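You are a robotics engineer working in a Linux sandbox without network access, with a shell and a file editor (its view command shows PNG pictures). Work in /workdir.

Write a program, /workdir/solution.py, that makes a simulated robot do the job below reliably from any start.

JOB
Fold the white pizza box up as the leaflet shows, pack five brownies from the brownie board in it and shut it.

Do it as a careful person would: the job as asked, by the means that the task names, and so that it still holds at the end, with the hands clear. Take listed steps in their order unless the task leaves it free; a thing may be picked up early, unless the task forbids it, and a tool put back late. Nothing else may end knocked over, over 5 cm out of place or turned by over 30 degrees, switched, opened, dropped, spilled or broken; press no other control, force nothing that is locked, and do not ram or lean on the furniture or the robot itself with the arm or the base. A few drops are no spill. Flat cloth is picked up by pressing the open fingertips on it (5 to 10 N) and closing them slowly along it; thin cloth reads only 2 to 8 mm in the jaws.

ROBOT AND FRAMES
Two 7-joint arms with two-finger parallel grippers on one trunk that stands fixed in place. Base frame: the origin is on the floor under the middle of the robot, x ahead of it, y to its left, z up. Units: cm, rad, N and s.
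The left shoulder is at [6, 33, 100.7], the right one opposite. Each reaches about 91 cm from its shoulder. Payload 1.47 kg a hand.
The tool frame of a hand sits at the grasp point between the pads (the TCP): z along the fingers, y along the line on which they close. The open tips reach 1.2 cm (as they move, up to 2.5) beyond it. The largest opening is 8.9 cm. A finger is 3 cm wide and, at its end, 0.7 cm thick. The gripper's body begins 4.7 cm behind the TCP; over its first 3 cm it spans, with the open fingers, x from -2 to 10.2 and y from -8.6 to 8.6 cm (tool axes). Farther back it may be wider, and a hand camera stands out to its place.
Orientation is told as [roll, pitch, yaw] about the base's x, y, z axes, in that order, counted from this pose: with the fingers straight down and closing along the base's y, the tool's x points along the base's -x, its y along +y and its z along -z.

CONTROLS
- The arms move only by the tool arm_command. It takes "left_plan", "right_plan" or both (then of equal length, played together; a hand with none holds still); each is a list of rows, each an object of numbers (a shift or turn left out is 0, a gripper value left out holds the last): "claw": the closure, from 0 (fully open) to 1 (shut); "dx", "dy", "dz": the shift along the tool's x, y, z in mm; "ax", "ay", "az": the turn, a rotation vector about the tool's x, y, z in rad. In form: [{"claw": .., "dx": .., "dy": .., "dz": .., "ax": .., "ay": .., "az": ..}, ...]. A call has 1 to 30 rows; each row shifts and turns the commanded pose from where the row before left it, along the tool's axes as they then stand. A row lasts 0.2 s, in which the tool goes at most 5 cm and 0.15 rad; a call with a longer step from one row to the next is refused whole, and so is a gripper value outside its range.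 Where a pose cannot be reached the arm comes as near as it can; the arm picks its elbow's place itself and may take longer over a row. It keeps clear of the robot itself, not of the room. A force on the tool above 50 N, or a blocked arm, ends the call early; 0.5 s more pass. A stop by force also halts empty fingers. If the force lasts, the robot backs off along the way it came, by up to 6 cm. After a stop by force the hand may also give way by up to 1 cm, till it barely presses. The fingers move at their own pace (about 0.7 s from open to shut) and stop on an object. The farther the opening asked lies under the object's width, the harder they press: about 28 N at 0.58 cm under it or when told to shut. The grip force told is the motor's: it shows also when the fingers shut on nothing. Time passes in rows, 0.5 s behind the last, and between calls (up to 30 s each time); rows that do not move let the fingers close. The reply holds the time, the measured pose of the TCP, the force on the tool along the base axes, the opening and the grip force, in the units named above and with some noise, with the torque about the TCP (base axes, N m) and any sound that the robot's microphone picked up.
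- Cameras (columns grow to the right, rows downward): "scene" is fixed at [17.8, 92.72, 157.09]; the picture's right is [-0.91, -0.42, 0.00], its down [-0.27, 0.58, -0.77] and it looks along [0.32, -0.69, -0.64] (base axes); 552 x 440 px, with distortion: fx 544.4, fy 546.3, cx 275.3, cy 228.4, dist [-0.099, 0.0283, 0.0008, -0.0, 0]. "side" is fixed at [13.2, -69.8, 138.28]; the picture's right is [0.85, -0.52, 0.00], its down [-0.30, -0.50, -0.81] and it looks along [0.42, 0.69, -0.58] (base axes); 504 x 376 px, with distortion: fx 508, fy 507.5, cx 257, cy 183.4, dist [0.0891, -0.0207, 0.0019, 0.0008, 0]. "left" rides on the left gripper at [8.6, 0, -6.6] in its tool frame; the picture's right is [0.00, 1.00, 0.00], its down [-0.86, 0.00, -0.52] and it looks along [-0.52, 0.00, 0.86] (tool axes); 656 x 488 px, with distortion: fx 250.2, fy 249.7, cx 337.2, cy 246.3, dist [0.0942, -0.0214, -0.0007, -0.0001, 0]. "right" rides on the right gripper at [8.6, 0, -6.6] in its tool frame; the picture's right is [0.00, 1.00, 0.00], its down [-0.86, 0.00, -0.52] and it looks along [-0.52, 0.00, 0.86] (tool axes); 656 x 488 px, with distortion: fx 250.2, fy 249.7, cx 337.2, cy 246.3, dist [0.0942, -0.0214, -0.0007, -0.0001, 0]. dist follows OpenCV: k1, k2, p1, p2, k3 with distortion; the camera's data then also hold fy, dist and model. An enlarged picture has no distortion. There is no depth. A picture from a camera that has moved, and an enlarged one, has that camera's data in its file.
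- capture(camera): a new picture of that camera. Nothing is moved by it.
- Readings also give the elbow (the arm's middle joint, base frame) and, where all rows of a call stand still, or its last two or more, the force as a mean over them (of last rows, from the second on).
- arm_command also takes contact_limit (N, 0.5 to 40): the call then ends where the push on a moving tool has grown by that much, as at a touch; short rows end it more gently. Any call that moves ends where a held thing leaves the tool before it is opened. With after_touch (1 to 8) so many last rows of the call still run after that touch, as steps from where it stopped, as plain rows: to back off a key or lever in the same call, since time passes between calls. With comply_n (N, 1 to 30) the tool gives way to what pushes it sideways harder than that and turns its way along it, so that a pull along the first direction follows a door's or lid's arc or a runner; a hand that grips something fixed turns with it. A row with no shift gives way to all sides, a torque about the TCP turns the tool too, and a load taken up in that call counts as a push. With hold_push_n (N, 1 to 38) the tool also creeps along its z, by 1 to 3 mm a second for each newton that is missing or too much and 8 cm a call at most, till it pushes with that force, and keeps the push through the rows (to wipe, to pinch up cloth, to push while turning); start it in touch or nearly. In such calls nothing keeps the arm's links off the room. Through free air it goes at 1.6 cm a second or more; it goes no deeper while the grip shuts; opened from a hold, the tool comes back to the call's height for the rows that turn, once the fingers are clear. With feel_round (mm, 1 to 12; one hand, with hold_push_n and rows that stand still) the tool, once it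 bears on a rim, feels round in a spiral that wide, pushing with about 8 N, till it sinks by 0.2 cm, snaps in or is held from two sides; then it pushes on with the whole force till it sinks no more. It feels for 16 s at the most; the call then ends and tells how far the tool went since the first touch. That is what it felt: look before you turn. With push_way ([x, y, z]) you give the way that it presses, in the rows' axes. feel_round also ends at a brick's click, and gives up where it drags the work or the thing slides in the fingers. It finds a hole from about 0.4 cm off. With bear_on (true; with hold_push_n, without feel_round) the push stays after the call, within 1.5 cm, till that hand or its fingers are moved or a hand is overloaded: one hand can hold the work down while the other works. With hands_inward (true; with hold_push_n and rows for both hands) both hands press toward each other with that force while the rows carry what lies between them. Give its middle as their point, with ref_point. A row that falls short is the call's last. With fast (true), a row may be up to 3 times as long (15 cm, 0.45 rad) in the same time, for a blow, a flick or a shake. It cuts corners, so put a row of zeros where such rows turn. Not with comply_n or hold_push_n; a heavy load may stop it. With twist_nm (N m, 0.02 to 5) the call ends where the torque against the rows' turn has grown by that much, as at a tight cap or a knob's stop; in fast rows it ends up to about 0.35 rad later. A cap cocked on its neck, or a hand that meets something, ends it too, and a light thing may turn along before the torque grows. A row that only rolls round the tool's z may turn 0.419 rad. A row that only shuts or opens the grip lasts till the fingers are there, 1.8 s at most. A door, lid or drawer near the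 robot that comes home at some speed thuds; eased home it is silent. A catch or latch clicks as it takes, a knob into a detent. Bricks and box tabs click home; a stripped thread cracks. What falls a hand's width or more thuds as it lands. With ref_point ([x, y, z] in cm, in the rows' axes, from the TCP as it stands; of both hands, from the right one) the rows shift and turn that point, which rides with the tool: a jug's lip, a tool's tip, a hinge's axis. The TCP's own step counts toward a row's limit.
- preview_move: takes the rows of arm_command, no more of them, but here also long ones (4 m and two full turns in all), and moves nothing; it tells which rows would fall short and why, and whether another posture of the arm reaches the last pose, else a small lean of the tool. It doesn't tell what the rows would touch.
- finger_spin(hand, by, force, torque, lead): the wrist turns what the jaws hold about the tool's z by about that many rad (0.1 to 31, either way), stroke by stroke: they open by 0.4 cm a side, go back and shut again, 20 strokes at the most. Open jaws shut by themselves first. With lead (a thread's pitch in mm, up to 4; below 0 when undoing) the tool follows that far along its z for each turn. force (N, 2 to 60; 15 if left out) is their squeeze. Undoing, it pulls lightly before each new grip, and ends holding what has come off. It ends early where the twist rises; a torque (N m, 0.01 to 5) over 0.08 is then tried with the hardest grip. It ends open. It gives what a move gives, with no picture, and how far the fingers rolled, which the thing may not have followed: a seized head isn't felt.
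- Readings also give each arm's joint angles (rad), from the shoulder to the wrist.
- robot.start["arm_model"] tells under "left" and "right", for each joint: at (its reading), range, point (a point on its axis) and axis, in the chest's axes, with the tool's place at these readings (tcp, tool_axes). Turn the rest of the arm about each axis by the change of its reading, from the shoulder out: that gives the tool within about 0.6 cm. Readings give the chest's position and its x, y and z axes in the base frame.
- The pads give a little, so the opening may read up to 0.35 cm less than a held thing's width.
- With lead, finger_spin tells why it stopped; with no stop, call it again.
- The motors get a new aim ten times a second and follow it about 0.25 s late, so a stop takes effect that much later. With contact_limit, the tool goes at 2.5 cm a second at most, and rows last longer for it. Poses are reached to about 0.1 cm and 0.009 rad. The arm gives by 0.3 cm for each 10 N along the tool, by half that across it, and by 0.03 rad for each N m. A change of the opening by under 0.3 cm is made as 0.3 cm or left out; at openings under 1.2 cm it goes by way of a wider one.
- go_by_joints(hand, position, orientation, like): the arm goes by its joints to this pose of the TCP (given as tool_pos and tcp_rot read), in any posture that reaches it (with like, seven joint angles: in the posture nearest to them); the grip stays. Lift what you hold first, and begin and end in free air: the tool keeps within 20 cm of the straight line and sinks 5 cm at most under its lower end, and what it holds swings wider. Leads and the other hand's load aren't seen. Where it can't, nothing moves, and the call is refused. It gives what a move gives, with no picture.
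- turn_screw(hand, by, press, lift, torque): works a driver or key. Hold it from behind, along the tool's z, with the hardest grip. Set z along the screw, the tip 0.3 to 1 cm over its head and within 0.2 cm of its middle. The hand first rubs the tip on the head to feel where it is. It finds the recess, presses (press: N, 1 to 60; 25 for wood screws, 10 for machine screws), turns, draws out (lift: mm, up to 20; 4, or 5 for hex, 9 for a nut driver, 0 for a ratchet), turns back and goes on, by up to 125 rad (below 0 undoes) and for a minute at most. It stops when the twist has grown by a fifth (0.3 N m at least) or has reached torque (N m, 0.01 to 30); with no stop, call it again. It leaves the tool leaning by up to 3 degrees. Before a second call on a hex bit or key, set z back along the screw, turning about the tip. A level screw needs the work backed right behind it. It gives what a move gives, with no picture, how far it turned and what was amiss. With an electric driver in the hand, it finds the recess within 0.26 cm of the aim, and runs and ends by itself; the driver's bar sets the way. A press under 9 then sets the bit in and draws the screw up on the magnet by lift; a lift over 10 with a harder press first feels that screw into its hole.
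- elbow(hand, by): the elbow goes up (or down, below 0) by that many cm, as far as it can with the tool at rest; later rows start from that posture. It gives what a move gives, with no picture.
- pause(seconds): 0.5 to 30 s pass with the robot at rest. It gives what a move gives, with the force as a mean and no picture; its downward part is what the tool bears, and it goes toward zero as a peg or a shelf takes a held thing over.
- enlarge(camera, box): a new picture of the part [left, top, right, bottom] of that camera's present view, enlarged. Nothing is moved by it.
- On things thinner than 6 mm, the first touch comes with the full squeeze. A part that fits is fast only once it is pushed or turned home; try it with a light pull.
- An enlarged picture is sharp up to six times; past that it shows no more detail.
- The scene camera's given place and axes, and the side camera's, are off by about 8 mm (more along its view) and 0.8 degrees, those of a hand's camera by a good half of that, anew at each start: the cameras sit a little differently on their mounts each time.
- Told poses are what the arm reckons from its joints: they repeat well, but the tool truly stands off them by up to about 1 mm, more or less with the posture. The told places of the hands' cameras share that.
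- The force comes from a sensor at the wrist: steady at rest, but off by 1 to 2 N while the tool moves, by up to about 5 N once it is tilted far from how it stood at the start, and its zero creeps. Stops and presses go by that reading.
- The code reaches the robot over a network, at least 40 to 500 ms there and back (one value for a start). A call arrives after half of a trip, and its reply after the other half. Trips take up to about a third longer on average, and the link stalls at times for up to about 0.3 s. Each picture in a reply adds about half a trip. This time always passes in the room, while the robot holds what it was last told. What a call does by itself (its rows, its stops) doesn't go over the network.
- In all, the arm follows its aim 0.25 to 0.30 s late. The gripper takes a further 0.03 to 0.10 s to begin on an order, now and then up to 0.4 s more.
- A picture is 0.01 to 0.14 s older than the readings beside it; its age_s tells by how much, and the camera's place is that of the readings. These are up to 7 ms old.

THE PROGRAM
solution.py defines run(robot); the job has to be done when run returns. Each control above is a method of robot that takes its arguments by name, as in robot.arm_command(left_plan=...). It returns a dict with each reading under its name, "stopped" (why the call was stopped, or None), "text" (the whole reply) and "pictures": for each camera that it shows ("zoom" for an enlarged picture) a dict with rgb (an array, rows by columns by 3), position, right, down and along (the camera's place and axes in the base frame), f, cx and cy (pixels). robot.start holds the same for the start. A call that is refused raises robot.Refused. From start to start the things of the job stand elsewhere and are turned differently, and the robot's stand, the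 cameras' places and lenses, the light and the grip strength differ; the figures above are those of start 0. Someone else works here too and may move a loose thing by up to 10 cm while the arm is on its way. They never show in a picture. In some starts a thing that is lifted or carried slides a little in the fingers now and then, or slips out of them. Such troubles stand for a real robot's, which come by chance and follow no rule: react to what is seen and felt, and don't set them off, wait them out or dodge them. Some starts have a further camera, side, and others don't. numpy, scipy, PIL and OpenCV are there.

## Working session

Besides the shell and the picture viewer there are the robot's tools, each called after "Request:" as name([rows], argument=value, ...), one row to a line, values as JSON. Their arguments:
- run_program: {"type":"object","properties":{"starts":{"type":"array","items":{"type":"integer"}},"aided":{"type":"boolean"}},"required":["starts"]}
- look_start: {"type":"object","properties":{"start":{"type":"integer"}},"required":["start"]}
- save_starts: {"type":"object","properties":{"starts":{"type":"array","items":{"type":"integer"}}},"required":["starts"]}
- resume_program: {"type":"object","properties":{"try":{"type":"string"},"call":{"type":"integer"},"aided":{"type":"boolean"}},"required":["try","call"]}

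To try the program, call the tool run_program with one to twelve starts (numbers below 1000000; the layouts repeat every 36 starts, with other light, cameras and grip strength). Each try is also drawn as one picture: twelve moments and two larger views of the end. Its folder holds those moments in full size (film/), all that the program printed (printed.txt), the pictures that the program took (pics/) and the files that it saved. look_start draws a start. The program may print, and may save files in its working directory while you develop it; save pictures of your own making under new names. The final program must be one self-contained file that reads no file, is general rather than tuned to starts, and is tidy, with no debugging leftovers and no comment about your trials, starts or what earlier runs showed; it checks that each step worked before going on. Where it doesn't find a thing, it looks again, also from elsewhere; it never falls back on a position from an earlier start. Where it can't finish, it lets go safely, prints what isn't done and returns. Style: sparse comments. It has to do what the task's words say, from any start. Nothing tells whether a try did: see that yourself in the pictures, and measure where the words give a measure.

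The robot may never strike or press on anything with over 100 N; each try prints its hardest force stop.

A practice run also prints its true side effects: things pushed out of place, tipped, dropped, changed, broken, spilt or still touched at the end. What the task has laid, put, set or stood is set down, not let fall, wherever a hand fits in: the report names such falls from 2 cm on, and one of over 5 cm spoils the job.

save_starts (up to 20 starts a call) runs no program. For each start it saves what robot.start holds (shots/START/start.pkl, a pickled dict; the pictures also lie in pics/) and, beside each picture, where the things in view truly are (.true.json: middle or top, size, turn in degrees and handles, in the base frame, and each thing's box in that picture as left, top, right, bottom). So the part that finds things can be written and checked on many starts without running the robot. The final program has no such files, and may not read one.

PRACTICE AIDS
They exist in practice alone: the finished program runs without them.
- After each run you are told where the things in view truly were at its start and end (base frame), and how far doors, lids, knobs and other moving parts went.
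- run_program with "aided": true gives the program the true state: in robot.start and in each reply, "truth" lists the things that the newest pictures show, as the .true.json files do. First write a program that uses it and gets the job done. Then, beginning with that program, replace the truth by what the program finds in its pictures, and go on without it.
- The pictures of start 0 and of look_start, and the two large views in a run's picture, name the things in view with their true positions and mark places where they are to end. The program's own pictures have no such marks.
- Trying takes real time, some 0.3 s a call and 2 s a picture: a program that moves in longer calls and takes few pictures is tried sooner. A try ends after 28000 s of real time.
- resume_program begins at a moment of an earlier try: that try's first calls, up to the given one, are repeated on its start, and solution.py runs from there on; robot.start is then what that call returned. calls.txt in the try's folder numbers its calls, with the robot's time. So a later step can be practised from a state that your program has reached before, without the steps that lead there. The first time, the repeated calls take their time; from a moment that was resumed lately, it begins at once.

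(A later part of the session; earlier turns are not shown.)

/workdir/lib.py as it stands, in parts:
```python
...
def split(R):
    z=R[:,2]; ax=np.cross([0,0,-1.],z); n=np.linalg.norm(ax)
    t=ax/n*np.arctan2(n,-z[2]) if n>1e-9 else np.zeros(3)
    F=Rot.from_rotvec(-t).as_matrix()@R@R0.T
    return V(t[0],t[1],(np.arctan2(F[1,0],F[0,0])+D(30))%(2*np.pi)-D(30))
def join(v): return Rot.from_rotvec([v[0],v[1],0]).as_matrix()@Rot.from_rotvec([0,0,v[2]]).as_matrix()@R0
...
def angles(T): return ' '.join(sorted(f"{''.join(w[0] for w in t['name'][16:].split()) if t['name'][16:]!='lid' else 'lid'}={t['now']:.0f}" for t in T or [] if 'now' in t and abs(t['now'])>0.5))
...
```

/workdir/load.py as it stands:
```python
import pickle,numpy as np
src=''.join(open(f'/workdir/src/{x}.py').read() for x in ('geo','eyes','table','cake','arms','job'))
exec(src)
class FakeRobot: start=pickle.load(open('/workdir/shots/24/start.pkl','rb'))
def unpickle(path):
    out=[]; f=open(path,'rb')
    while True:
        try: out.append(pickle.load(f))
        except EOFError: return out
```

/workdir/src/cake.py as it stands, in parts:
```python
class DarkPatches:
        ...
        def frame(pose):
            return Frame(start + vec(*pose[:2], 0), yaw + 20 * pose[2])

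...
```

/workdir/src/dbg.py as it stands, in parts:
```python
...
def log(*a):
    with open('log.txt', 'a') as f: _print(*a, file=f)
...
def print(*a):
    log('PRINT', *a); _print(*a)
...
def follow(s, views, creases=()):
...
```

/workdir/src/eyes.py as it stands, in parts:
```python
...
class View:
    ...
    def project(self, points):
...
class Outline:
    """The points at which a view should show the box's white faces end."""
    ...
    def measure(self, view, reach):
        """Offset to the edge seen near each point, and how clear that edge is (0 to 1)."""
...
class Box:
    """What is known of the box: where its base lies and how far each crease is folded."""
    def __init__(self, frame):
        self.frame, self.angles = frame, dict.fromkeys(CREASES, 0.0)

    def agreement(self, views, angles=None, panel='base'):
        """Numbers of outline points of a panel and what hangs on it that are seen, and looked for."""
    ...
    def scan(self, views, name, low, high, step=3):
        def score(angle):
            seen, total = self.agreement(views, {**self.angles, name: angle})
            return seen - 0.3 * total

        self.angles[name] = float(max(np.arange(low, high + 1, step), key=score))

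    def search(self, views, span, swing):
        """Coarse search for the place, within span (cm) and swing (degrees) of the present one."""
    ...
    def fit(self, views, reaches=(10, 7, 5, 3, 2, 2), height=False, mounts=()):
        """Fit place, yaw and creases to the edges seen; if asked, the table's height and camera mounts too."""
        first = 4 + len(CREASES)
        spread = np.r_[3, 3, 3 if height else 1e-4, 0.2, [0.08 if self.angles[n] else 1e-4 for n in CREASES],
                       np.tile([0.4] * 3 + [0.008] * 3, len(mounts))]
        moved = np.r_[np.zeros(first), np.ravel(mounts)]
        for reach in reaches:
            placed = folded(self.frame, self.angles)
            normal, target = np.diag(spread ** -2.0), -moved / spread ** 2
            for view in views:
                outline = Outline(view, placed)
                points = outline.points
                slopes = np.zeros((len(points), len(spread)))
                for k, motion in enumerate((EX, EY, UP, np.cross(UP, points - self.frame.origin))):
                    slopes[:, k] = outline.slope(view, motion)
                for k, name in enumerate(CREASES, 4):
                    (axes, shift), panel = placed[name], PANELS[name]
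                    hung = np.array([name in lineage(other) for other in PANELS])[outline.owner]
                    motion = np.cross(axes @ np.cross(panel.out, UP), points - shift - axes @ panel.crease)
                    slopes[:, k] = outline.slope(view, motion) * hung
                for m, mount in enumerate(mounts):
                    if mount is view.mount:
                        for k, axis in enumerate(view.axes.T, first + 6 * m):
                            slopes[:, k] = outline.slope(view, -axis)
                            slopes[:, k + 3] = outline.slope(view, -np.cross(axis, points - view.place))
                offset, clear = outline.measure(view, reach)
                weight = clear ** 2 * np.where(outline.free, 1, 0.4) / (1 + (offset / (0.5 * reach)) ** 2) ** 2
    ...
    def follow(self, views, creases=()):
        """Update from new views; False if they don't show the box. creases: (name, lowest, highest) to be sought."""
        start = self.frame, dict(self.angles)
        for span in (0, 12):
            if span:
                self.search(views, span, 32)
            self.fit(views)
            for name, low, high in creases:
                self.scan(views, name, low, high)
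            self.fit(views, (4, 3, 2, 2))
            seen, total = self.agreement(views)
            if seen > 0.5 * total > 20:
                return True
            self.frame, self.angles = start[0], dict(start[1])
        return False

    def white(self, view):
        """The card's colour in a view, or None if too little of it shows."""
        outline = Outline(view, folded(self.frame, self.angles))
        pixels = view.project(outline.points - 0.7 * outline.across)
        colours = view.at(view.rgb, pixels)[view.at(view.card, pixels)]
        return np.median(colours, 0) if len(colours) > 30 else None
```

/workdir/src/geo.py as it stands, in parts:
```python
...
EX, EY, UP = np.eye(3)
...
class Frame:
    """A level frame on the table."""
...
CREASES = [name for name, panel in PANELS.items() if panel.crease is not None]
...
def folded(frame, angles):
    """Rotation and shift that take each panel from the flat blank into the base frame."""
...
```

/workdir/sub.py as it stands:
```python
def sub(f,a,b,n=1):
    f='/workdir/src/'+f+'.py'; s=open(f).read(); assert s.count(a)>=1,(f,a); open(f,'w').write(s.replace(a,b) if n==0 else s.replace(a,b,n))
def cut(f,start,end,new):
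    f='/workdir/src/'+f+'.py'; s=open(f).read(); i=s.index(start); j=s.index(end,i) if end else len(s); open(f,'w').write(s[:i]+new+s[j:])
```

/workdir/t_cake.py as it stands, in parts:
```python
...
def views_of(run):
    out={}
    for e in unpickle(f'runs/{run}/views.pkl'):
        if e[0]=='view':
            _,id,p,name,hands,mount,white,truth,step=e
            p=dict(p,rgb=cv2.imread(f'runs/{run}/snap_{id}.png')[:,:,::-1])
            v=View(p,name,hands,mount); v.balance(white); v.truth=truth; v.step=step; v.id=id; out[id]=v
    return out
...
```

```bash
cd /workdir; ./T 080 67 6 190 | tail -22; ./T 080 76 8 190;  ./T 080 76 9 230; ./T 080 76 10 200 | tail -8; ./T 080 76 11 250 | tail -22
```

```text
[94] 187 r(0.08 -21.99 -0.06) F(-0 -22 2) w0.00 |l F(-0 10 33)  
[95] 188 r(0.08 -21.98 0.39) F(1 -20 0) w0.00 |l F(-0 10 33)  
[96] 189 r(0.08 -21.86 1.09) F(-1 -21 2) w0.00 |l F(-0 10 33)  
[97] 190 r(0.09 -21.69 1.70) F(-1 -20 4) w0.00 |l F(-0 10 33)  
[98] 192 r(0.10 -21.37 2.47) F(1 -20 6) w0.00 |l F(-0 10 33)  
[99] 194 r(0.10 -20.62 3.55) F(-1 -11 5) w0.00 |l F(-0 10 33)  
[100] 196 r(0.05 -22.69 8.99) F(0 0 -0) w0.00 |l F(-0 10 33)  
[101] 197 ease_off l(1.40 -12.42 3.46) F(-0 -0 -0) w0.00 r(0.09 -22.72 8.97) F(0 -0 -0) w0.00
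[102] 198 l(1.39 -12.43 9.92) F(-0 0 0) w0.00  
[103] 200 l(-2.94 15.86 17.09) F(1 1 1) w0.00 r(0.10 -17.88 16.86) F(0 -0 -0) w0.00   El[6,26,130,-0.9,-0.3,1.0] Er[13,-28,129,0.7,0.1,-0.1]
[104] 203 straighten left[ 0.3 -0.1 -0.1  2.3 -0.   1.  -2.6] l(-2.95 15.85 17.10) F(-0 1 0) w0.00 r(0.15 -17.92 16.92) F(0 0 -0) w0.00
  LOOK True 170/185 0.6s at [49.46 10.09 73.89] -1.9 true [] ffe=85 fs=80 iw=8 nfe=85 ns=82
[107] 207 l(0.03 -5.93 12.05) F(-0 -0 0) w0.00 r(0.02 -22.84 11.98) F(-0 0 -0) w0.00   El[18,36,128,-0.6,0.3,1.1]
[108] 209 l(-0.00 -12.54 1.52) F(-0 -0 -0) w0.00   El[27,35,121,-0.3,0.7,0.8]
[109] 210 l(0.09 -12.58 0.42) F(1 0 14) w0.00  
[110] 213 bear_on give 1.50 l(0.09 -12.58 0.40) F(-0 2 22) w0.00 r(-0.00 -22.85 11.98) F(-0 0 -0) w0.00
[111] 214 r(-0.05 -22.63 0.70) F(0 0 -0) w0.00 |l F(-1 2 22)   Er[19,-25,126,0.6,0.3,-0.1]
[112] 216 r(0.09 -20.99 2.87) F(-4 -16 8) w0.00 |l F(-0 4 22)  
PRINT Stopped: 0 is not a number from 0.5 to 30. Not done: edge of the front up, front wall up and locked, make room for the lid, back ears in, flap up, near wing up, far wing up, back wall 
[113] 218 ease_off l(1.41 -13.08 4.11) F(-0 -0 0) w0.00 r(0.04 -20.03 2.73) F(-0 0 0) w0.00
[114] 219 l(1.40 -13.08 4.08) F(-0 -0 0) w0.00 r(0.12 -20.10 2.71) F(-0 -0 -0) w0.00  
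[115] 220 l(1.33 -13.12 13.99) F(-0 0 0) w0.00 r(0.16 -20.10 14.09) F(-0 -0 -0) w0.00   El[22,35,126,-0.4,0.5,1.1] Er[14,-28,129,0.6,0.1,-0.2]
== 8 make room for the lid call 142 robot 283s real 475s
== 9 back ears in call 142 robot 283s real 475s
[143] 288 r(1.29 -9.26 2.55) F(-0 -0 0) w3.46  
[144] 289 r(1.17 -9.36 2.54) F(0 0 1) w0.94 g25.1  
[145] 293 l(-11.37 12.95 2.97) F(-0 -0 0) w0.00  
[146] 296 l(-6.18 6.60 3.03) F(2 -0 0) w0.00   El[15,28,129,0.6,0.2,-0.2]
[148] 303 l(-5.90 11.71 10.07) F(0 0 0) w0.00   El[10,32,130,0.5,-0.0,-0.3]
[149] 305 l(11.58 12.94 4.17) F(1 0 2) w0.00  stopped in row 7 (left hand): the force on the tool passed its limit at 58 N (the readings El[25,26,122,0.4,0.6,-0.3]
PRINT fold the back ears in: stopped in row 7 (left hand): the force on the tool passed its limit at 58 N (the readings are from after the stop)
[150] 307 l(11.50 12.88 4.17) F(1 -0 0) w0.00 r(1.48 -9.49 2.78) F(-0 -0 0) w2.45  
[151] 309 l(11.40 12.83 13.91) F(0 0 -0) w0.00 r(1.65 -9.65 14.22) F(0 -0 0) w2.45  
[152] 312 l(2.87 17.00 16.91) F(0 0 -0) w0.00 r(3.23 -15.16 17.22) F(0 -0 0) w0.00   El[15,31,129,0.3,0.1,-0.1]
  LOOK True 200/336 2.1s at [51.85  9.72 74.05] -4.1 true [] ffe=90 fs=92 fw=90 iw=99 nbe=98 nfe=90 ns=95 wt=89
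[155] 318 r(1.40 -9.49 2.72) F(-0 -0 0) w3.46  
[156] 320 r(1.31 -9.32 2.64) F(0 -0 2) w0.94 g25.2  
[157] 324 l(11.30 12.90 3.07) F(1 0 -0) w0.00   El[26,26,121,0.4,0.6,-0.3]
[158] 327 l(6.12 6.60 3.02) F(-1 -0 -0) w0.00 |r F(-0 -1 5)  
[160] 334 l(5.90 11.73 10.03) F(0 -0 0) w0.00   El[20,27,126,0.5,0.4,-0.3]
[161] 336 r(1.31 -9.29 2.60) F(-0 0 -0) w3.43  
[162] 337 r(1.23 -9.29 10.04) F(-0 0 -0) w3.43  
[163] 340 l(3.09 17.05 16.98) F(-0 -1 0) w0.00 r(3.04 -15.01 16.96) F(0 0 -0) w0.00   El[15,31,129,0.3,0.1,-0.2]
  LOOK True 201/343 1.8s at [51.91  9.69 74.05] -5.4 true [] fbe=84 ffe=90 fs=93 fw=90 iw=98 nbe=98 nfe=90 ns=95 wt=91
[166] 345 r(1.19 -9.31 2.43) F(0 0 0) w3.46  
[167] 347 r(1.19 -9.31 2.51) F(-0 0 0) w0.94 g24.8  
[168] 351 l(11.40 12.89 3.00) F(-0 -0 -0) w0.00   El[26,25,121,0.5,0.7,-0.3]
[169] 354 l(6.76 6.17 2.99) F(-0 1 0) w0.00  
[171] 361 l(5.88 11.74 9.89) F(0 0 -0) w0.00   El[20,27,126,0.5,0.4,-0.4]
[172] 362 r(1.31 -9.31 2.53) F(-0 0 0) w3.43  
[173] 364 r(1.28 -9.38 10.00) F(-0 -0 -0) w3.43  
[174] 367 l(3.03 17.07 16.94) F(0 0 0) w0.00 r(3.01 -14.96 16.99) F(0 0 0) w0.00   El[16,31,129,0.3,0.2,-0.2]
  LOOK True 206/341 1.8s at [52.17  9.62 74.05] -6.6 true [] fbe=91 ffe=90 fs=93 fw=89 iw=95 nbe=98 nfe=90 ns=95 wt=93
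[189] 395 l(0.01 40.01 0.24) F(-0 0 0) w0.00 |r F(-2 -11 28)  
[190] 397 l(0.05 34.65 3.27) F(1 4 -0) w0.00 |r F(-2 -11 29)  
[192] 400 l(-0.04 39.85 7.93) F(0 -0 -0) w0.00 |r F(-2 -10 28)  
[193] 402 ease_off l(0.02 39.87 7.83) F(-0 0 -0) w0.00 r(0.49 22.11 2.34) F(0 0 0) w0.00
[194] 403 r(0.43 22.10 9.91) F(0 0 -0) w0.00  
[195] 405 l(-0.03 30.08 14.88) F(-0 -0 -0) w0.00 r(-0.06 -0.06 15.03) F(-0 -1 -0) w0.00   El[16,32,129,0.3,0.2,-0.5] Er[19,-17,122,1.0,0.6,-0.3]
[196] 409 l(2.92 17.06 16.91) F(-0 0 -0) w0.00 r(2.93 -15.02 16.89) F(0 -0 0) w0.00   Er[16,-24,127,0.9,0.3,-0.4]
  LOOK True 203/339 0.9s at [52.14  9.68 74.05] -6.6 true [] fbe=92 ffe=90 fs=93 flap=51 fw=89 iw=92 nbe=98 nfe=90 ns=95 wt=95
[215] 451 l(-14.77 25.50 7.96) F(0 0 -0) w0.00 |r F(9 -3 23)   El[5,35,130,0.1,-0.2,-0.3]
[216] 453 ease_off l(-14.73 25.53 8.00) F(0 0 -0) w0.00 r(3.48 21.97 2.36) F(-0 0 -0) w0.00
[217] 454 r(3.08 21.33 9.94) F(-0 0 0) w0.00   Er[27,-13,98,0.8,1.5,-0.2]
[218] 456 l(-13.49 26.47 9.43) F(0 1 -0) w0.00 r(2.69 18.32 10.67) F(-0 0 -0) w0.00   right hand out of reach, approached as far as the arm can: row 1 (row 1: joint 4 at its end (1 is at the shoulder); short by 1.2 cm and 0.017 rad)
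[219] 458 l(-13.49 26.47 9.42) F(0 1 -0) w0.00 r(2.78 17.92 10.69) F(0 0 -0) w0.00   right hand out of reach, approached as far as the arm can: row 1 (row 1: joint 4 at its end (1 is at the shoulder); short by 3.3 cm and 0.07 rad)
[220] 459 l(-13.50 26.47 9.42) F(0 1 -0) w0.00 r(2.77 17.46 10.88) F(-0 0 -0) w0.00   right hand out of reach, approached as far as the arm can: row 1 (row 1: joint 4 at its end (1 is at the shoulder); short by 4.0 cm and 0.087 rad)
[221] 460 l(-13.50 26.47 9.42) F(1 1 -0) w0.00 r(2.76 17.02 10.97) F(-0 -0 -0) w0.00   right hand out of reach, approached as far as the arm can: row 1 (row 1: joint 4 at its end (1 is at the shoulder); short by 3.9 cm and 0.087 rad)
[222] 461 l(-13.50 26.47 9.42) F(0 1 -0) w0.00 r(2.80 16.59 11.17) F(0 0 -0) w0.00   right hand out of reach, approached as far as the arm can: row 1 (row 1: joint 4 at its end (1 is at the shoulder); short by 3.8 cm and 0.087 rad)
[223] 462 l(-13.49 26.48 9.42) F(0 1 -0) w0.00 r(2.68 16.19 11.22) F(-0 0 -0) w0.00   right hand out of reach, approached as far as the arm can: row 1 (row 1: joint 4 at its end (1 is at the shoulder); short by 3.7 cm and 0.087 rad)
PRINT fold the near wing up: a place could not be reached
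[224] 463 l(-19.20 23.29 3.89) F(-0 1 -0) w0.00 r(2.80 16.20 11.13) F(0 0 -0) w0.00  
[225] 465 l(-25.11 20.38 8.41) F(0 1 -0) w0.00 r(2.84 16.13 13.94) F(-0 -0 -1) w0.00   El[-9,36,126,0.2,-0.7,-0.2]
[226] 467 l(-22.75 19.21 8.86) F(0 1 -0) w0.00 r(2.85 15.05 14.13) F(-0 0 -0) w0.00   right hand out of reach, approached as far as the arm can: row 1 (row 1: joint 4 at its end (1 is at the shoulder); short by 3.2 cm and 0.035 rad)
[227] 469 l(-22.76 19.22 8.85) F(-0 1 0) w0.00 r(3.00 14.55 14.18) F(-0 0 -0) w0.00   right hand out of reach, approached as far as the arm can: row 1 (row 1: joint 4 at its end (1 is at the shoulder); short by 3.8 cm and 0.035 rad)
[228] 470 l(-22.75 19.21 8.85) F(0 0 -0) w0.00 r(3.10 14.25 14.26) F(0 0 -0) w0.00   right hand out of reach, approached as far as the arm can: row 1 (row 1: joint 4 at its end (1 is at the shoulder); short by 3.8 cm and 0.035 rad)
[229] 471 l(-22.75 19.22 8.85) F(0 1 -0) w0.00 r(3.19 13.92 14.23) F(0 0 -1) w0.00   right hand out of reach, approached as far as the arm can: row 1 (row 1: joint 4 at its end (1 is at the shoulder); short by 3.8 cm and 0.035 rad)
[230] 472 l(-22.75 19.22 8.85) F(0 1 -0) w0.00 r(3.23 13.66 14.35) F(-0 0 -1) w0.00   right hand out of reach, approached as far as the arm can: row 1 (row 1: joint 4 at its end (1 is at the shoulder); short by 3.8 cm and 0.035 rad)
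[231] 473 l(-22.75 19.21 8.85) F(0 1 -0) w0.00 r(3.32 13.35 14.36) F(0 0 -0) w0.00   right hand out of reach, approached as far as the arm can: row 1 (row 1: joint 4 at its end (1 is at the shoulder); short by 3.7 cm and 0.035 rad)
PRINT Stopped: a place could not be reached. Not done: near wing up, far wing up, back wall up, pack five brownies, shut the lid
[232] 475 l(-32.09 21.29 4.89) F(0 1 -1) w0.00 r(3.37 13.34 14.32) F(-0 0 -0) w0.00   El[-15,54,99,0.6,-1.7,-1.2] left hand out of reach, approached as far as the arm can: row 3 (row 3: the arm would meet the robot's body; short by 2.7 cm and 0.0 rad
[233] 477 l(-22.74 19.23 8.89) F(0 0 -0) w0.00 r(3.38 13.34 14.35) F(0 0 -0) w0.00   El[1,62,108,1.2,-1.4,-1.2]
[234] 479 l(-22.78 19.24 13.99) F(0 0 -0) w0.00 r(3.43 13.31 14.89) F(-0 -0 -1) w0.00  
```

View /workdir/runs/080_start76/film.png

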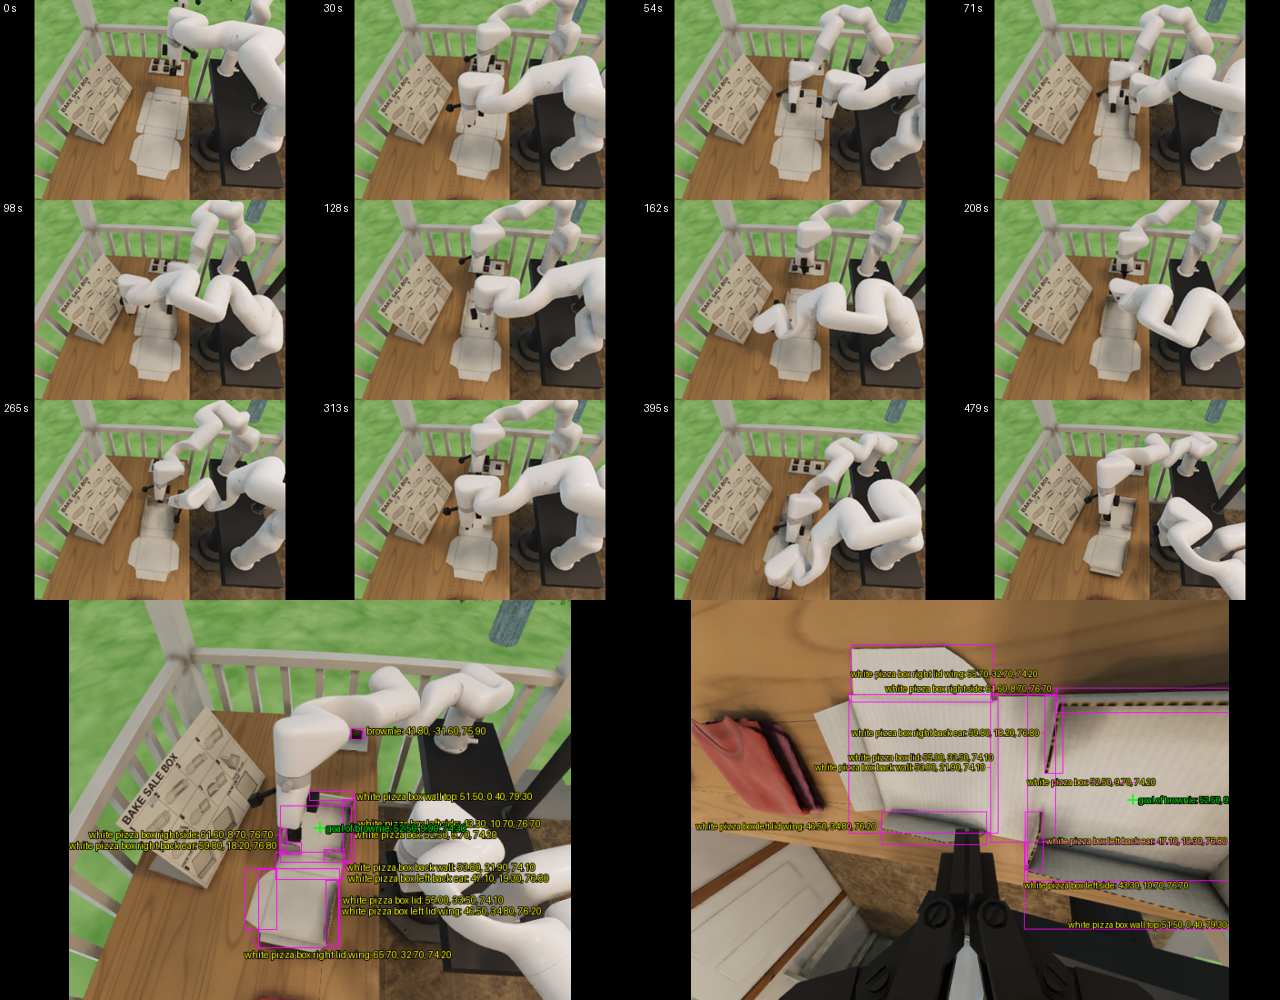

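```bash
cd /workdir && grep -E "LOOK|^==" runs/080_start76/log.txt | cut -c1-150 | head -24; for d in runs/080*; do echo -n "${d#runs/080_} "; grep LOOK $d/log.txt | awk '{split($3,a,"/"); printf "%.2f ", a[1]/a[2]}'; echo; done; cat > /tmp/v.py <<'EOF'
import sys; sys.path.insert(0,'/workdir')
from t_cake import *
for run in ('080_start76','080_start91','080_start67'):
    st=unpickle(f'runs/{run}/state.pkl'); print(run,{h:np.r_[m[:3],np.degrees(m[3:])].round(2) for h,m in st[-1]['mounts'].items()}, st[-1]['whites'], st[-1]['table'][:2])
EOF
python3 /tmp/v.py
```

```text
== 0 find the flat box call 0 robot 0s real 0s
  LOOK True 241/258 0.3s at [49.74  8.87 74.31] -5.3 true [] 
== 1 lay it out call 15 robot 30s real 53s
  LOOK True 241/258 0.3s at [51.19  9.83 74.05] -1.0 true [] 
== 2 near side up call 22 robot 41s real 69s
  LOOK True 211/230 0.9s at [51.28  9.79 74.05] -1.4 true [] ns=81
== 3 far side up call 43 robot 85s real 147s
  LOOK True 179/193 0.9s at [51.36  9.86 74.05] -0.9 true [] fs=80 ns=80
== 4 near front ear in call 64 robot 128s real 227s
  LOOK True 177/185 1.1s at [51.43  9.96 74.05] -1.0 true [] fs=79 nfe=84 ns=81
== 5 far front ear in call 75 robot 156s real 270s
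  LOOK True 190/198 1.2s at [51.48  9.87 74.05] -1.2 true [] ffe=86 fs=80 nfe=84 ns=81
== 6 edge of the front up call 86 robot 181s real 306s
  LOOK True 190/198 0.6s at [51.44  9.88 74.05] -1.2 true [] ffe=86 fs=80 iw=12 nfe=84 ns=81 wt=-1
== 7 front wall up and locked call 106 robot 216s real 356s
  LOOK True 172/320 1.1s at [51.57  9.8  74.05] -2.7 true [] ffe=90 fs=94 fw=90 iw=100 nfe=90 ns=96 wt=83
== 8 make room for the lid call 142 robot 283s real 475s
== 9 back ears in call 142 robot 283s real 475s
  LOOK True 200/336 2.1s at [51.85  9.72 74.05] -4.1 true [] ffe=90 fs=92 fw=90 iw=99 nbe=98 nfe=90 ns=95 wt=89
  LOOK True 201/343 1.8s at [51.91  9.69 74.05] -5.4 true [] fbe=84 ffe=90 fs=93 fw=90 iw=98 nbe=98 nfe=90 ns=95 wt=91
  LOOK True 206/341 1.8s at [52.17  9.62 74.05] -6.6 true [] fbe=91 ffe=90 fs=93 fw=89 iw=95 nbe=98 nfe=90 ns=95 wt=93
== 10 flap up call 176 robot 367s real 599s
  LOOK True 203/339 0.9s at [52.14  9.68 74.05] -6.6 true [] fbe=92 ffe=90 fs=93 flap=51 fw=89 iw=92 nbe=98 nfe=90 ns=95 wt=95
== 11 near wing up call 198 robot 409s real 664s
start67 0.95 0.94 0.88 0.90 0.92 0.93 0.92 
start69 0.96 0.95 0.96 0.91 0.92 0.93 0.93 0.94 0.58 0.58 0.58 0.74 0.71 0.72 0.85 0.83 0.85 0.82 0.83 0.85 0.84 0.84 0.82 0.75 
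start70 0.91 0.89 0.90 0.89 0.92 0.94 0.92 0.53 0.54 0.55 0.56 0.55 0.77 0.83 0.81 0.77 0.79 0.75 0.75 0.77 0.75 0.75 
start72 0.89 0.95 0.94 0.97 0.96 0.95 0.96 0.96 0.83 0.82 0.80 0.84 0.83 0.84 0.82 0.85 0.84 0.84 0.84 0.84 0.84 0.84 0.74 
start76 0.93 0.93 0.92 0.93 0.96 0.96 0.96 0.54 0.60 0.59 0.60 0.60 
start77 0.90 0.97 0.95 0.95 0.95 0.94 0.96 0.97 0.98 0.55 0.54 0.55 0.55 0.73 0.71 0.84 0.83 0.82 0.83 0.87 0.85 0.83 0.84 0.84 0.73 
start80 0.96 0.94 0.94 0.89 0.92 0.90 0.89 0.91 0.81 0.81 0.83 0.80 0.80 0.81 0.79 0.88 0.88 0.89 0.88 0.87 0.89 0.87 0.72 
start84 0.82 0.88 0.89 0.87 0.86 0.92 0.94 0.94 0.93 0.68 0.79 0.78 0.78 0.80 0.78 0.79 0.81 0.81 0.81 0.82 0.82 0.81 0.82 0.82 0.73 
start86 0.92 0.94 0.93 0.93 0.92 0.93 0.94 0.94 0.80 0.81 0.79 0.83 0.83 0.83 0.83 0.87 0.89 0.90 0.89 0.89 0.89 0.71 
start87 0.92 0.94 0.92 0.92 0.92 0.94 0.93 0.50 0.80 0.81 0.86 0.84 0.84 0.82 0.72 0.71 0.71 0.71 0.70 0.67 0.69 0.77 
start91 0.94 0.94 0.94 0.90 0.94 0.96 0.96 0.62 0.71 0.77 0.82 0.84 0.84 0.80 0.85 0.70 0.86 0.85 0.84 0.81 0.65 
start92 0.91 0.92 0.94 0.95 0.94 0.95 0.95 0.96 0.98 0.86 0.85 0.85 0.83 0.84 0.84 0.85 0.85 0.80 0.87 0.84 0.85 0.86 0.85 0.81 0.74 
080_start76 {'left': array([ 0.22,  0.15,  0.41,  0.54,  0.28, -0.17]), 'right': array([ 0.19,  0.12,  0.37, -0.05, -0.45,  0.3 ])} {'left': array([184. , 176. , 162.5], dtype=float32), 'right': array([174., 165., 154.], dtype=float32)} (array([34.25,  0.  ,  0.  ]), np.float64(0.0))
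080_start91 {'left': array([-0.31,  0.41,  0.21, -0.21, -0.12, -0.01]), 'right': array([ 0.02, -0.31, -0.67, -0.23,  0.01, -0.32])} {'left': array([201., 190., 185.], dtype=float32), 'right': array([186. , 181. , 178.5], dtype=float32)} (array([44.25,  0.  ,  0.  ]), np.float64(0.0))
080_start67 {'left': array([ 0.75,  0.57,  0.95,  0.05, -0.65,  0.18]), 'right': array([ 0.2 ,  0.41,  0.53, -0.23,  0.22, -0.37])} {'left': array([198. , 200.5, 201. ], dtype=float32), 'right': array([217., 212., 207.], dtype=float32)} (array([23.74638276,  0.41449465,  0.        ]), np.float64(1.0))
```

```bash
cd /workdir && cat > t_fol.py <<'EOF'
from t_cake import *
def follows(run):
    V=views_of(run); st=unpickle(f'runs/{run}/state.pkl')
    return V,[e for e in unpickle(f'runs/{run}/views.pkl') if e[0]=='follow']
def start_box(e):
    b=Box(Frame(*e[2][:2])); b.angles=dict(e[2][2]); return b
def draw(v,b,half=170):
    o=Outline(v,folded(b.frame,b.angles)); off,clear=o.measure(v,2); im=cv2.resize(v.rgb.astype(np.uint8),None,fx=2,fy=2)
    for p,f,c in zip(o.pixels,off,clear): cv2.circle(im,tuple((2*p+.5).round().astype(int)),2,(0,255,0) if c*np.exp(-.5*(f/1.6)**2)>.5 else (255,0,0),-1)
    c=(2*v.project(b.frame.origin)).astype(int); return np.pad(im,((2*half,)*2,(2*half,)*2,(0,0)))[c[1]+half//2:c[1]+half*7//2,c[0]:c[0]+4*half]
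def brief(b,vs):
    s,t=b.agreement(vs); return f'{s/t:.2f} {b.frame.origin[:2].round(2)} {b.frame.yaw:.1f} '+' '.join(f"{''.join(w[0] for w in k.split())}={a:.0f}" for k,a in b.angles.items() if abs(a)>1)
if __name__=='__main__':
    V,F=follows(sys.argv[1]); e=F[int(sys.argv[2])]; vs=[V[i] for i in e[1]]; b=start_box(e); print(e[1],e[4],brief(b,vs))
    b.follow(vs,e[3]); print(brief(b,vs)); cv2.imwrite('v/a.png',np.hstack([draw(v,b) for v in vs])[:,:,::-1])
EOF
python3 t_fol.py 080_start76 7
```

```text
['141l', '142r'] front wall up and locked 0.39 [51.44  9.88] -1.2 fw=90 wt=80 iw=100 ns=90 nfe=90 fs=90 ffe=90
0.54 [51.57  9.8 ] -2.7 fw=90 wt=83 iw=100 ns=96 nfe=90 fs=94 ffe=90
```

View /workdir/v/a.png

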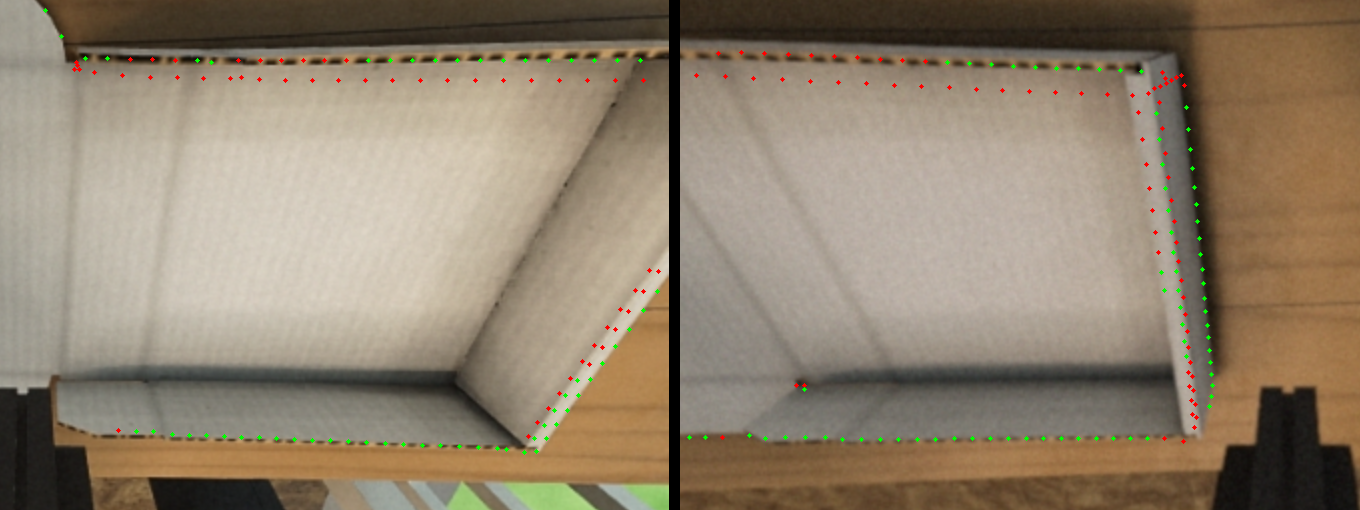

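```bash
cd /workdir && cp src/eyes.py /tmp/eyes_old.py && cat > /tmp/e.py <<'EOF'
import sys; sys.path.insert(0,'/workdir')
from sub import *
sub('eyes',"self.frame, self.angles = frame, dict.fromkeys(CREASES, 0.0)","self.frame, self.angles, self.locked = frame, dict.fromkeys(CREASES, 0.0), {}")
sub('eyes',"""        first = 4 + len(CREASES)
        spread = np.r_[3, 3, 3 if height else 1e-4, 0.2, [0.08 if self.angles[n] else 1e-4 for n in CREASES],
                       np.tile""","""        loose = [name for name in CREASES if self.angles[name] and name not in self.locked]
        first = 4 + len(loose)
        spread = np.r_[3, 3, 3 if height else 1e-4, 0.2, [0.08] * len(loose), np.tile""")
sub('eyes',"""                for k, name in enumerate(CREASES, 4):
                    (axes""","""                for k, name in enumerate(loose, 4):
                    (axes""")
sub('eyes',"""            for k, name in enumerate(CREASES, 4):
                if self.angles[name]:
                    self.angles[name] += np.degrees(step[k])
""","""            for k, name in enumerate(loose, 4):
                self.angles[name] += np.degrees(step[k])
""")
cut('eyes',"        start = self.frame, dict(self.angles)\n","    def white(","""        frame, angles, fits = self.frame, self.angles, []
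        for shift in (0 * EX, EX, -EX, EY, -EY, None):
            self.frame, self.angles = frame, dict(angles)
            if shift is None:
                self.search(views, 12, 32)
            else:
                self.frame = Frame(frame.origin + shift, frame.yaw)
            self.fit(views)
            for name, low, high in creases:
                self.scan(views, name, low, high)
            self.fit(views, (4, 3, 2, 2))
            seen, total = self.agreement(views)
            fits.append((seen / max(total, 40), self.frame, self.angles))
            if fits[-1][0] > 0.78:
                break
        part, *best = max(fits, key=lambda fit: fit[0])
        self.frame, self.angles = best if part > 0.5 else (frame, angles)
        return part > 0.5

""")
EOF
python3 /tmp/e.py
cat > t_fol2.py <<'EOF'
from t_fol import *
from multiprocessing import Pool
import re
LOCK={**{n:89.5 for n in CREASES if re.search('side|front',n)},'wall top':82,'inner wall':97}
def one(run):
    V,F=follows(run); out=[]; old=[l for l in open(f'runs/{run}/log.txt') if l.startswith('  LOOK')]
    for k,e in enumerate(F):
        if not re.search(sys.argv[1],e[4]): continue
        vs=[V[i] for i in e[1]]; T=[t for v in vs for t in v.truth or [] if t['name']=='white pizza box']
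        m=re.search(r'(\d+)/(\d+) .* at \[ *(\S+) +(\S+) +\S+ *\] (\S+)',old[k]); o=[float(x) for x in m.groups()]
        tr=np.r_[T[0]['centre'][:2],T[0]['yaw']] if T else np.array(o[2:])
        s=f'{run[4:]:8} {e[4][:9]:9} old {o[0]/o[1]:.2f} '+' '.join(f'{x:5.1f}' for x in o[2:]-tr)
        for lock in (0,1):
            b=start_box(e); t0=time.time()
            if lock: b.angles.update(LOCK); b.locked=LOCK
            b.follow(vs,() if lock and 'front' in e[4] else e[3]); a,t=b.agreement(vs)
            s+=f' | {a/t:.2f} '+' '.join(f'{x:5.1f}' for x in np.r_[b.frame.origin[:2],b.frame.yaw]-tr)+f' {time.time()-t0:.0f}s'
        out.append(s)
    return out
if __name__=='__main__':
    runs=sorted(x.split('/')[1] for p in sys.argv[2:] for x in glob.glob(f'runs/{p}*'))
    with Pool(2) as p: print('\n'.join(sum(p.map(one,runs,1),[])))
EOF
time python3 t_fol2.py locked 073 076 080_start76 080_start87 080_start70 080_start77
```

```text
start37  front wal old 0.84  -0.0  -0.0  -0.1 | 0.84  -0.0  -0.0  -0.1 1s | 0.80  -0.0  -0.0  -0.2 0s
start39  front wal old 0.82  -0.1  -0.0  -0.6 | 0.82  -0.1  -0.0  -0.6 1s | 0.79  -0.1  -0.0  -0.6 0s
start42  front wal old 0.81  -0.0  -0.0   0.0 | 0.81  -0.0  -0.0   0.0 1s | 0.76  -0.0  -0.0   0.0 2s
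start43  front wal old 0.83  -0.0  -0.0   0.5 | 0.84  -0.0  -0.0   0.5 1s | 0.81  -0.0  -0.0   0.4 0s
start44  front wal old 0.78   0.0  -0.1   0.1 | 0.79   0.0  -0.1   0.1 3s | 0.75   0.0  -0.1   0.1 2s
start45  front wal old 0.80  -0.1  -0.1   0.0 | 0.80  -0.1  -0.1   0.0 1s | 0.78  -0.1  -0.1  -0.0 0s
start46  front wal old 0.82  -0.0  -0.1   0.5 | 0.82  -0.0  -0.1   0.5 1s | 0.80  -0.0  -0.1   0.5 0s
start47  front wal old 0.80  -0.0   0.2  -0.3 | 0.80  -0.0   0.2  -0.3 1s | 0.79  -0.1   0.1  -0.3 0s
start51  front wal old 0.87   0.1  -0.0   0.8 | 0.86   0.1  -0.0   0.8 1s | 0.80  -0.1  -0.0   0.5 0s
start52  front wal old 0.84   0.1   0.0   0.3 | 0.84   0.1   0.0   0.3 1s | 0.81   0.1   0.0   0.4 1s
start53  front wal old 0.65  -0.4  -0.1  -1.3 | 0.81   0.0  -0.1  -0.3 2s | 0.80   0.0  -0.1  -0.3 0s
start54  front wal old 0.81  -0.1   0.1   0.3 | 0.81  -0.1   0.1   0.3 1s | 0.78  -0.1   0.0   0.2 0s
start38  front wal old 0.79  -0.1  -0.0   0.4 | 0.79  -0.1  -0.0   0.4 1s | 0.77  -0.1   0.0   0.4 2s
start49  front wal old 0.82   0.1  -0.0   0.2 | 0.82   0.1  -0.0   0.2 1s | 0.79   0.1  -0.0   0.2 1s
start57  front wal old 0.81   0.0   0.0   0.3 | 0.81   0.0   0.0   0.3 1s | 0.80  -0.0   0.0   0.3 0s
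start58  front wal old 0.59  -0.4   0.0  -0.9 | 0.82  -0.0  -0.0   0.0 2s | 0.81  -0.0  -0.0  -0.0 0s
start59  front wal old 0.54  -0.7   0.1  -1.0 | 0.78  -0.1   0.1   0.1 2s | 0.78  -0.1   0.1   0.1 2s
start60  front wal old 0.81  -0.1  -0.0  -0.4 | 0.81  -0.0  -0.0  -0.3 2s | 0.80  -0.0  -0.0  -0.3 0s
start61  front wal old 0.82   0.0  -0.1   0.0 | 0.82  -0.0  -0.0  -0.0 1s | 0.78  -0.0  -0.1  -0.1 2s
start64  front wal old 0.75  -0.1  -0.0   0.5 | 0.78  -0.0  -0.0   0.5 6s | 0.75  -0.0  -0.0   0.5 2s
start65  front wal old 0.56  -0.3   0.1  -0.1 | 0.81  -0.1   0.1   0.4 2s | 0.79  -0.1   0.0   0.3 1s
start66  front wal old 0.79  -0.0   0.0  -0.1 | 0.79  -0.1   0.0  -0.1 1s | 0.78  -0.0  -0.0  -0.1 0s
start68  front wal old 0.75   0.0  -0.0   0.3 | 0.76   0.0  -0.0   0.3 6s | 0.74   0.0  -0.0   0.3 2s
start70  front wal old 0.53   0.0   0.0   0.0 | 0.77   0.6   0.1   1.2 6s | 0.72   0.6   0.0   1.2 2s
start76  front wal old 0.54   0.0   0.0   0.0 | 0.81   0.6   0.0   1.2 2s | 0.77   0.6   0.0   1.2 2s
start77  front wal old 0.55   0.0   0.0   0.0 | 0.83   0.5   0.0   1.0 2s | 0.81   0.5   0.0   1.0 1s
start87  front wal old 0.50   0.0   0.0   0.0 | 0.78   0.7  -0.0   1.2 6s | 0.70   0.6  -0.0   1.0 2s
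real	1m46.722s
user	3m12.321s
sys	0m10.263s
```

```bash
cd /workdir && ls runs/080_start76 | grep -v snap_; grep -n "^ *21[89]\b" runs/080_start76/calls.txt | cut -c1-600; grep "^\[218\]" runs/080_start76/log.txt | cut -c1-900; grep -h "out of reach" runs/0[67]*/log.txt | grep "l(.*r(" | cut -c1-420 | head -5
```

```text
calls.txt
film
film.png
log.txt
pics
printed.txt
solution.py
state.pkl
views.pkl
218:218 456.3 s arm_command
219:219 457.5 s arm_command
[218] 456 l(-13.49 26.47 9.43) F(0 1 -0) w0.00 r(2.69 18.32 10.67) F(-0 0 -0) w0.00   right hand out of reach, approached as far as the arm can: row 1 (row 1: joint 4 at its end (1 is at the shoulder); short by 1.2 cm and 0.017 rad)
[9] 24 l(-14.67 7.40 18.40) F(-0 -0 0) w0.00 r(-1.84 -5.93 8.84) F(0 -0 -0) w0.00   right hand out of reach, approached as far as the arm can: row 1 (row 1: the arm is stretched; short by 3.2 cm and 0.0 rad)
[10] 25 l(-14.66 7.39 18.40) F(-0 -0 0) w0.00 r(-1.73 -5.76 7.69) F(0 -0 -0) w0.00   right hand out of reach, approached as far as the arm can: row 1 (row 1: the arm is stretched; short by 2.5 cm and 0.0 rad)
[11] 26 l(-14.67 7.40 18.40) F(-0 -0 -0) w0.00 r(-1.64 -5.72 7.25) F(-0 0 -0) w0.00   right hand out of reach, approached as far as the arm can: row 1 (row 1: the arm is stretched; short by 2.6 cm and 0.0 rad)
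[12] 27 l(-14.67 7.40 18.40) F(-0 -0 0) w0.00 r(-1.59 -5.65 6.78) F(0 -0 -0) w0.00   right hand out of reach, approached as far as the arm can: row 1 (row 1: the arm is stretched; short by 2.4 cm and 0.0 rad)
[13] 28 l(-14.67 7.40 18.40) F(-0 -0 0) w0.00 r(-1.61 -5.59 6.37) F(-0 -0 0) w0.00   right hand out of reach, approached as far as the arm can: row 1 (row 1: the arm is stretched; short by 2.2 cm and 0.0 rad)
```

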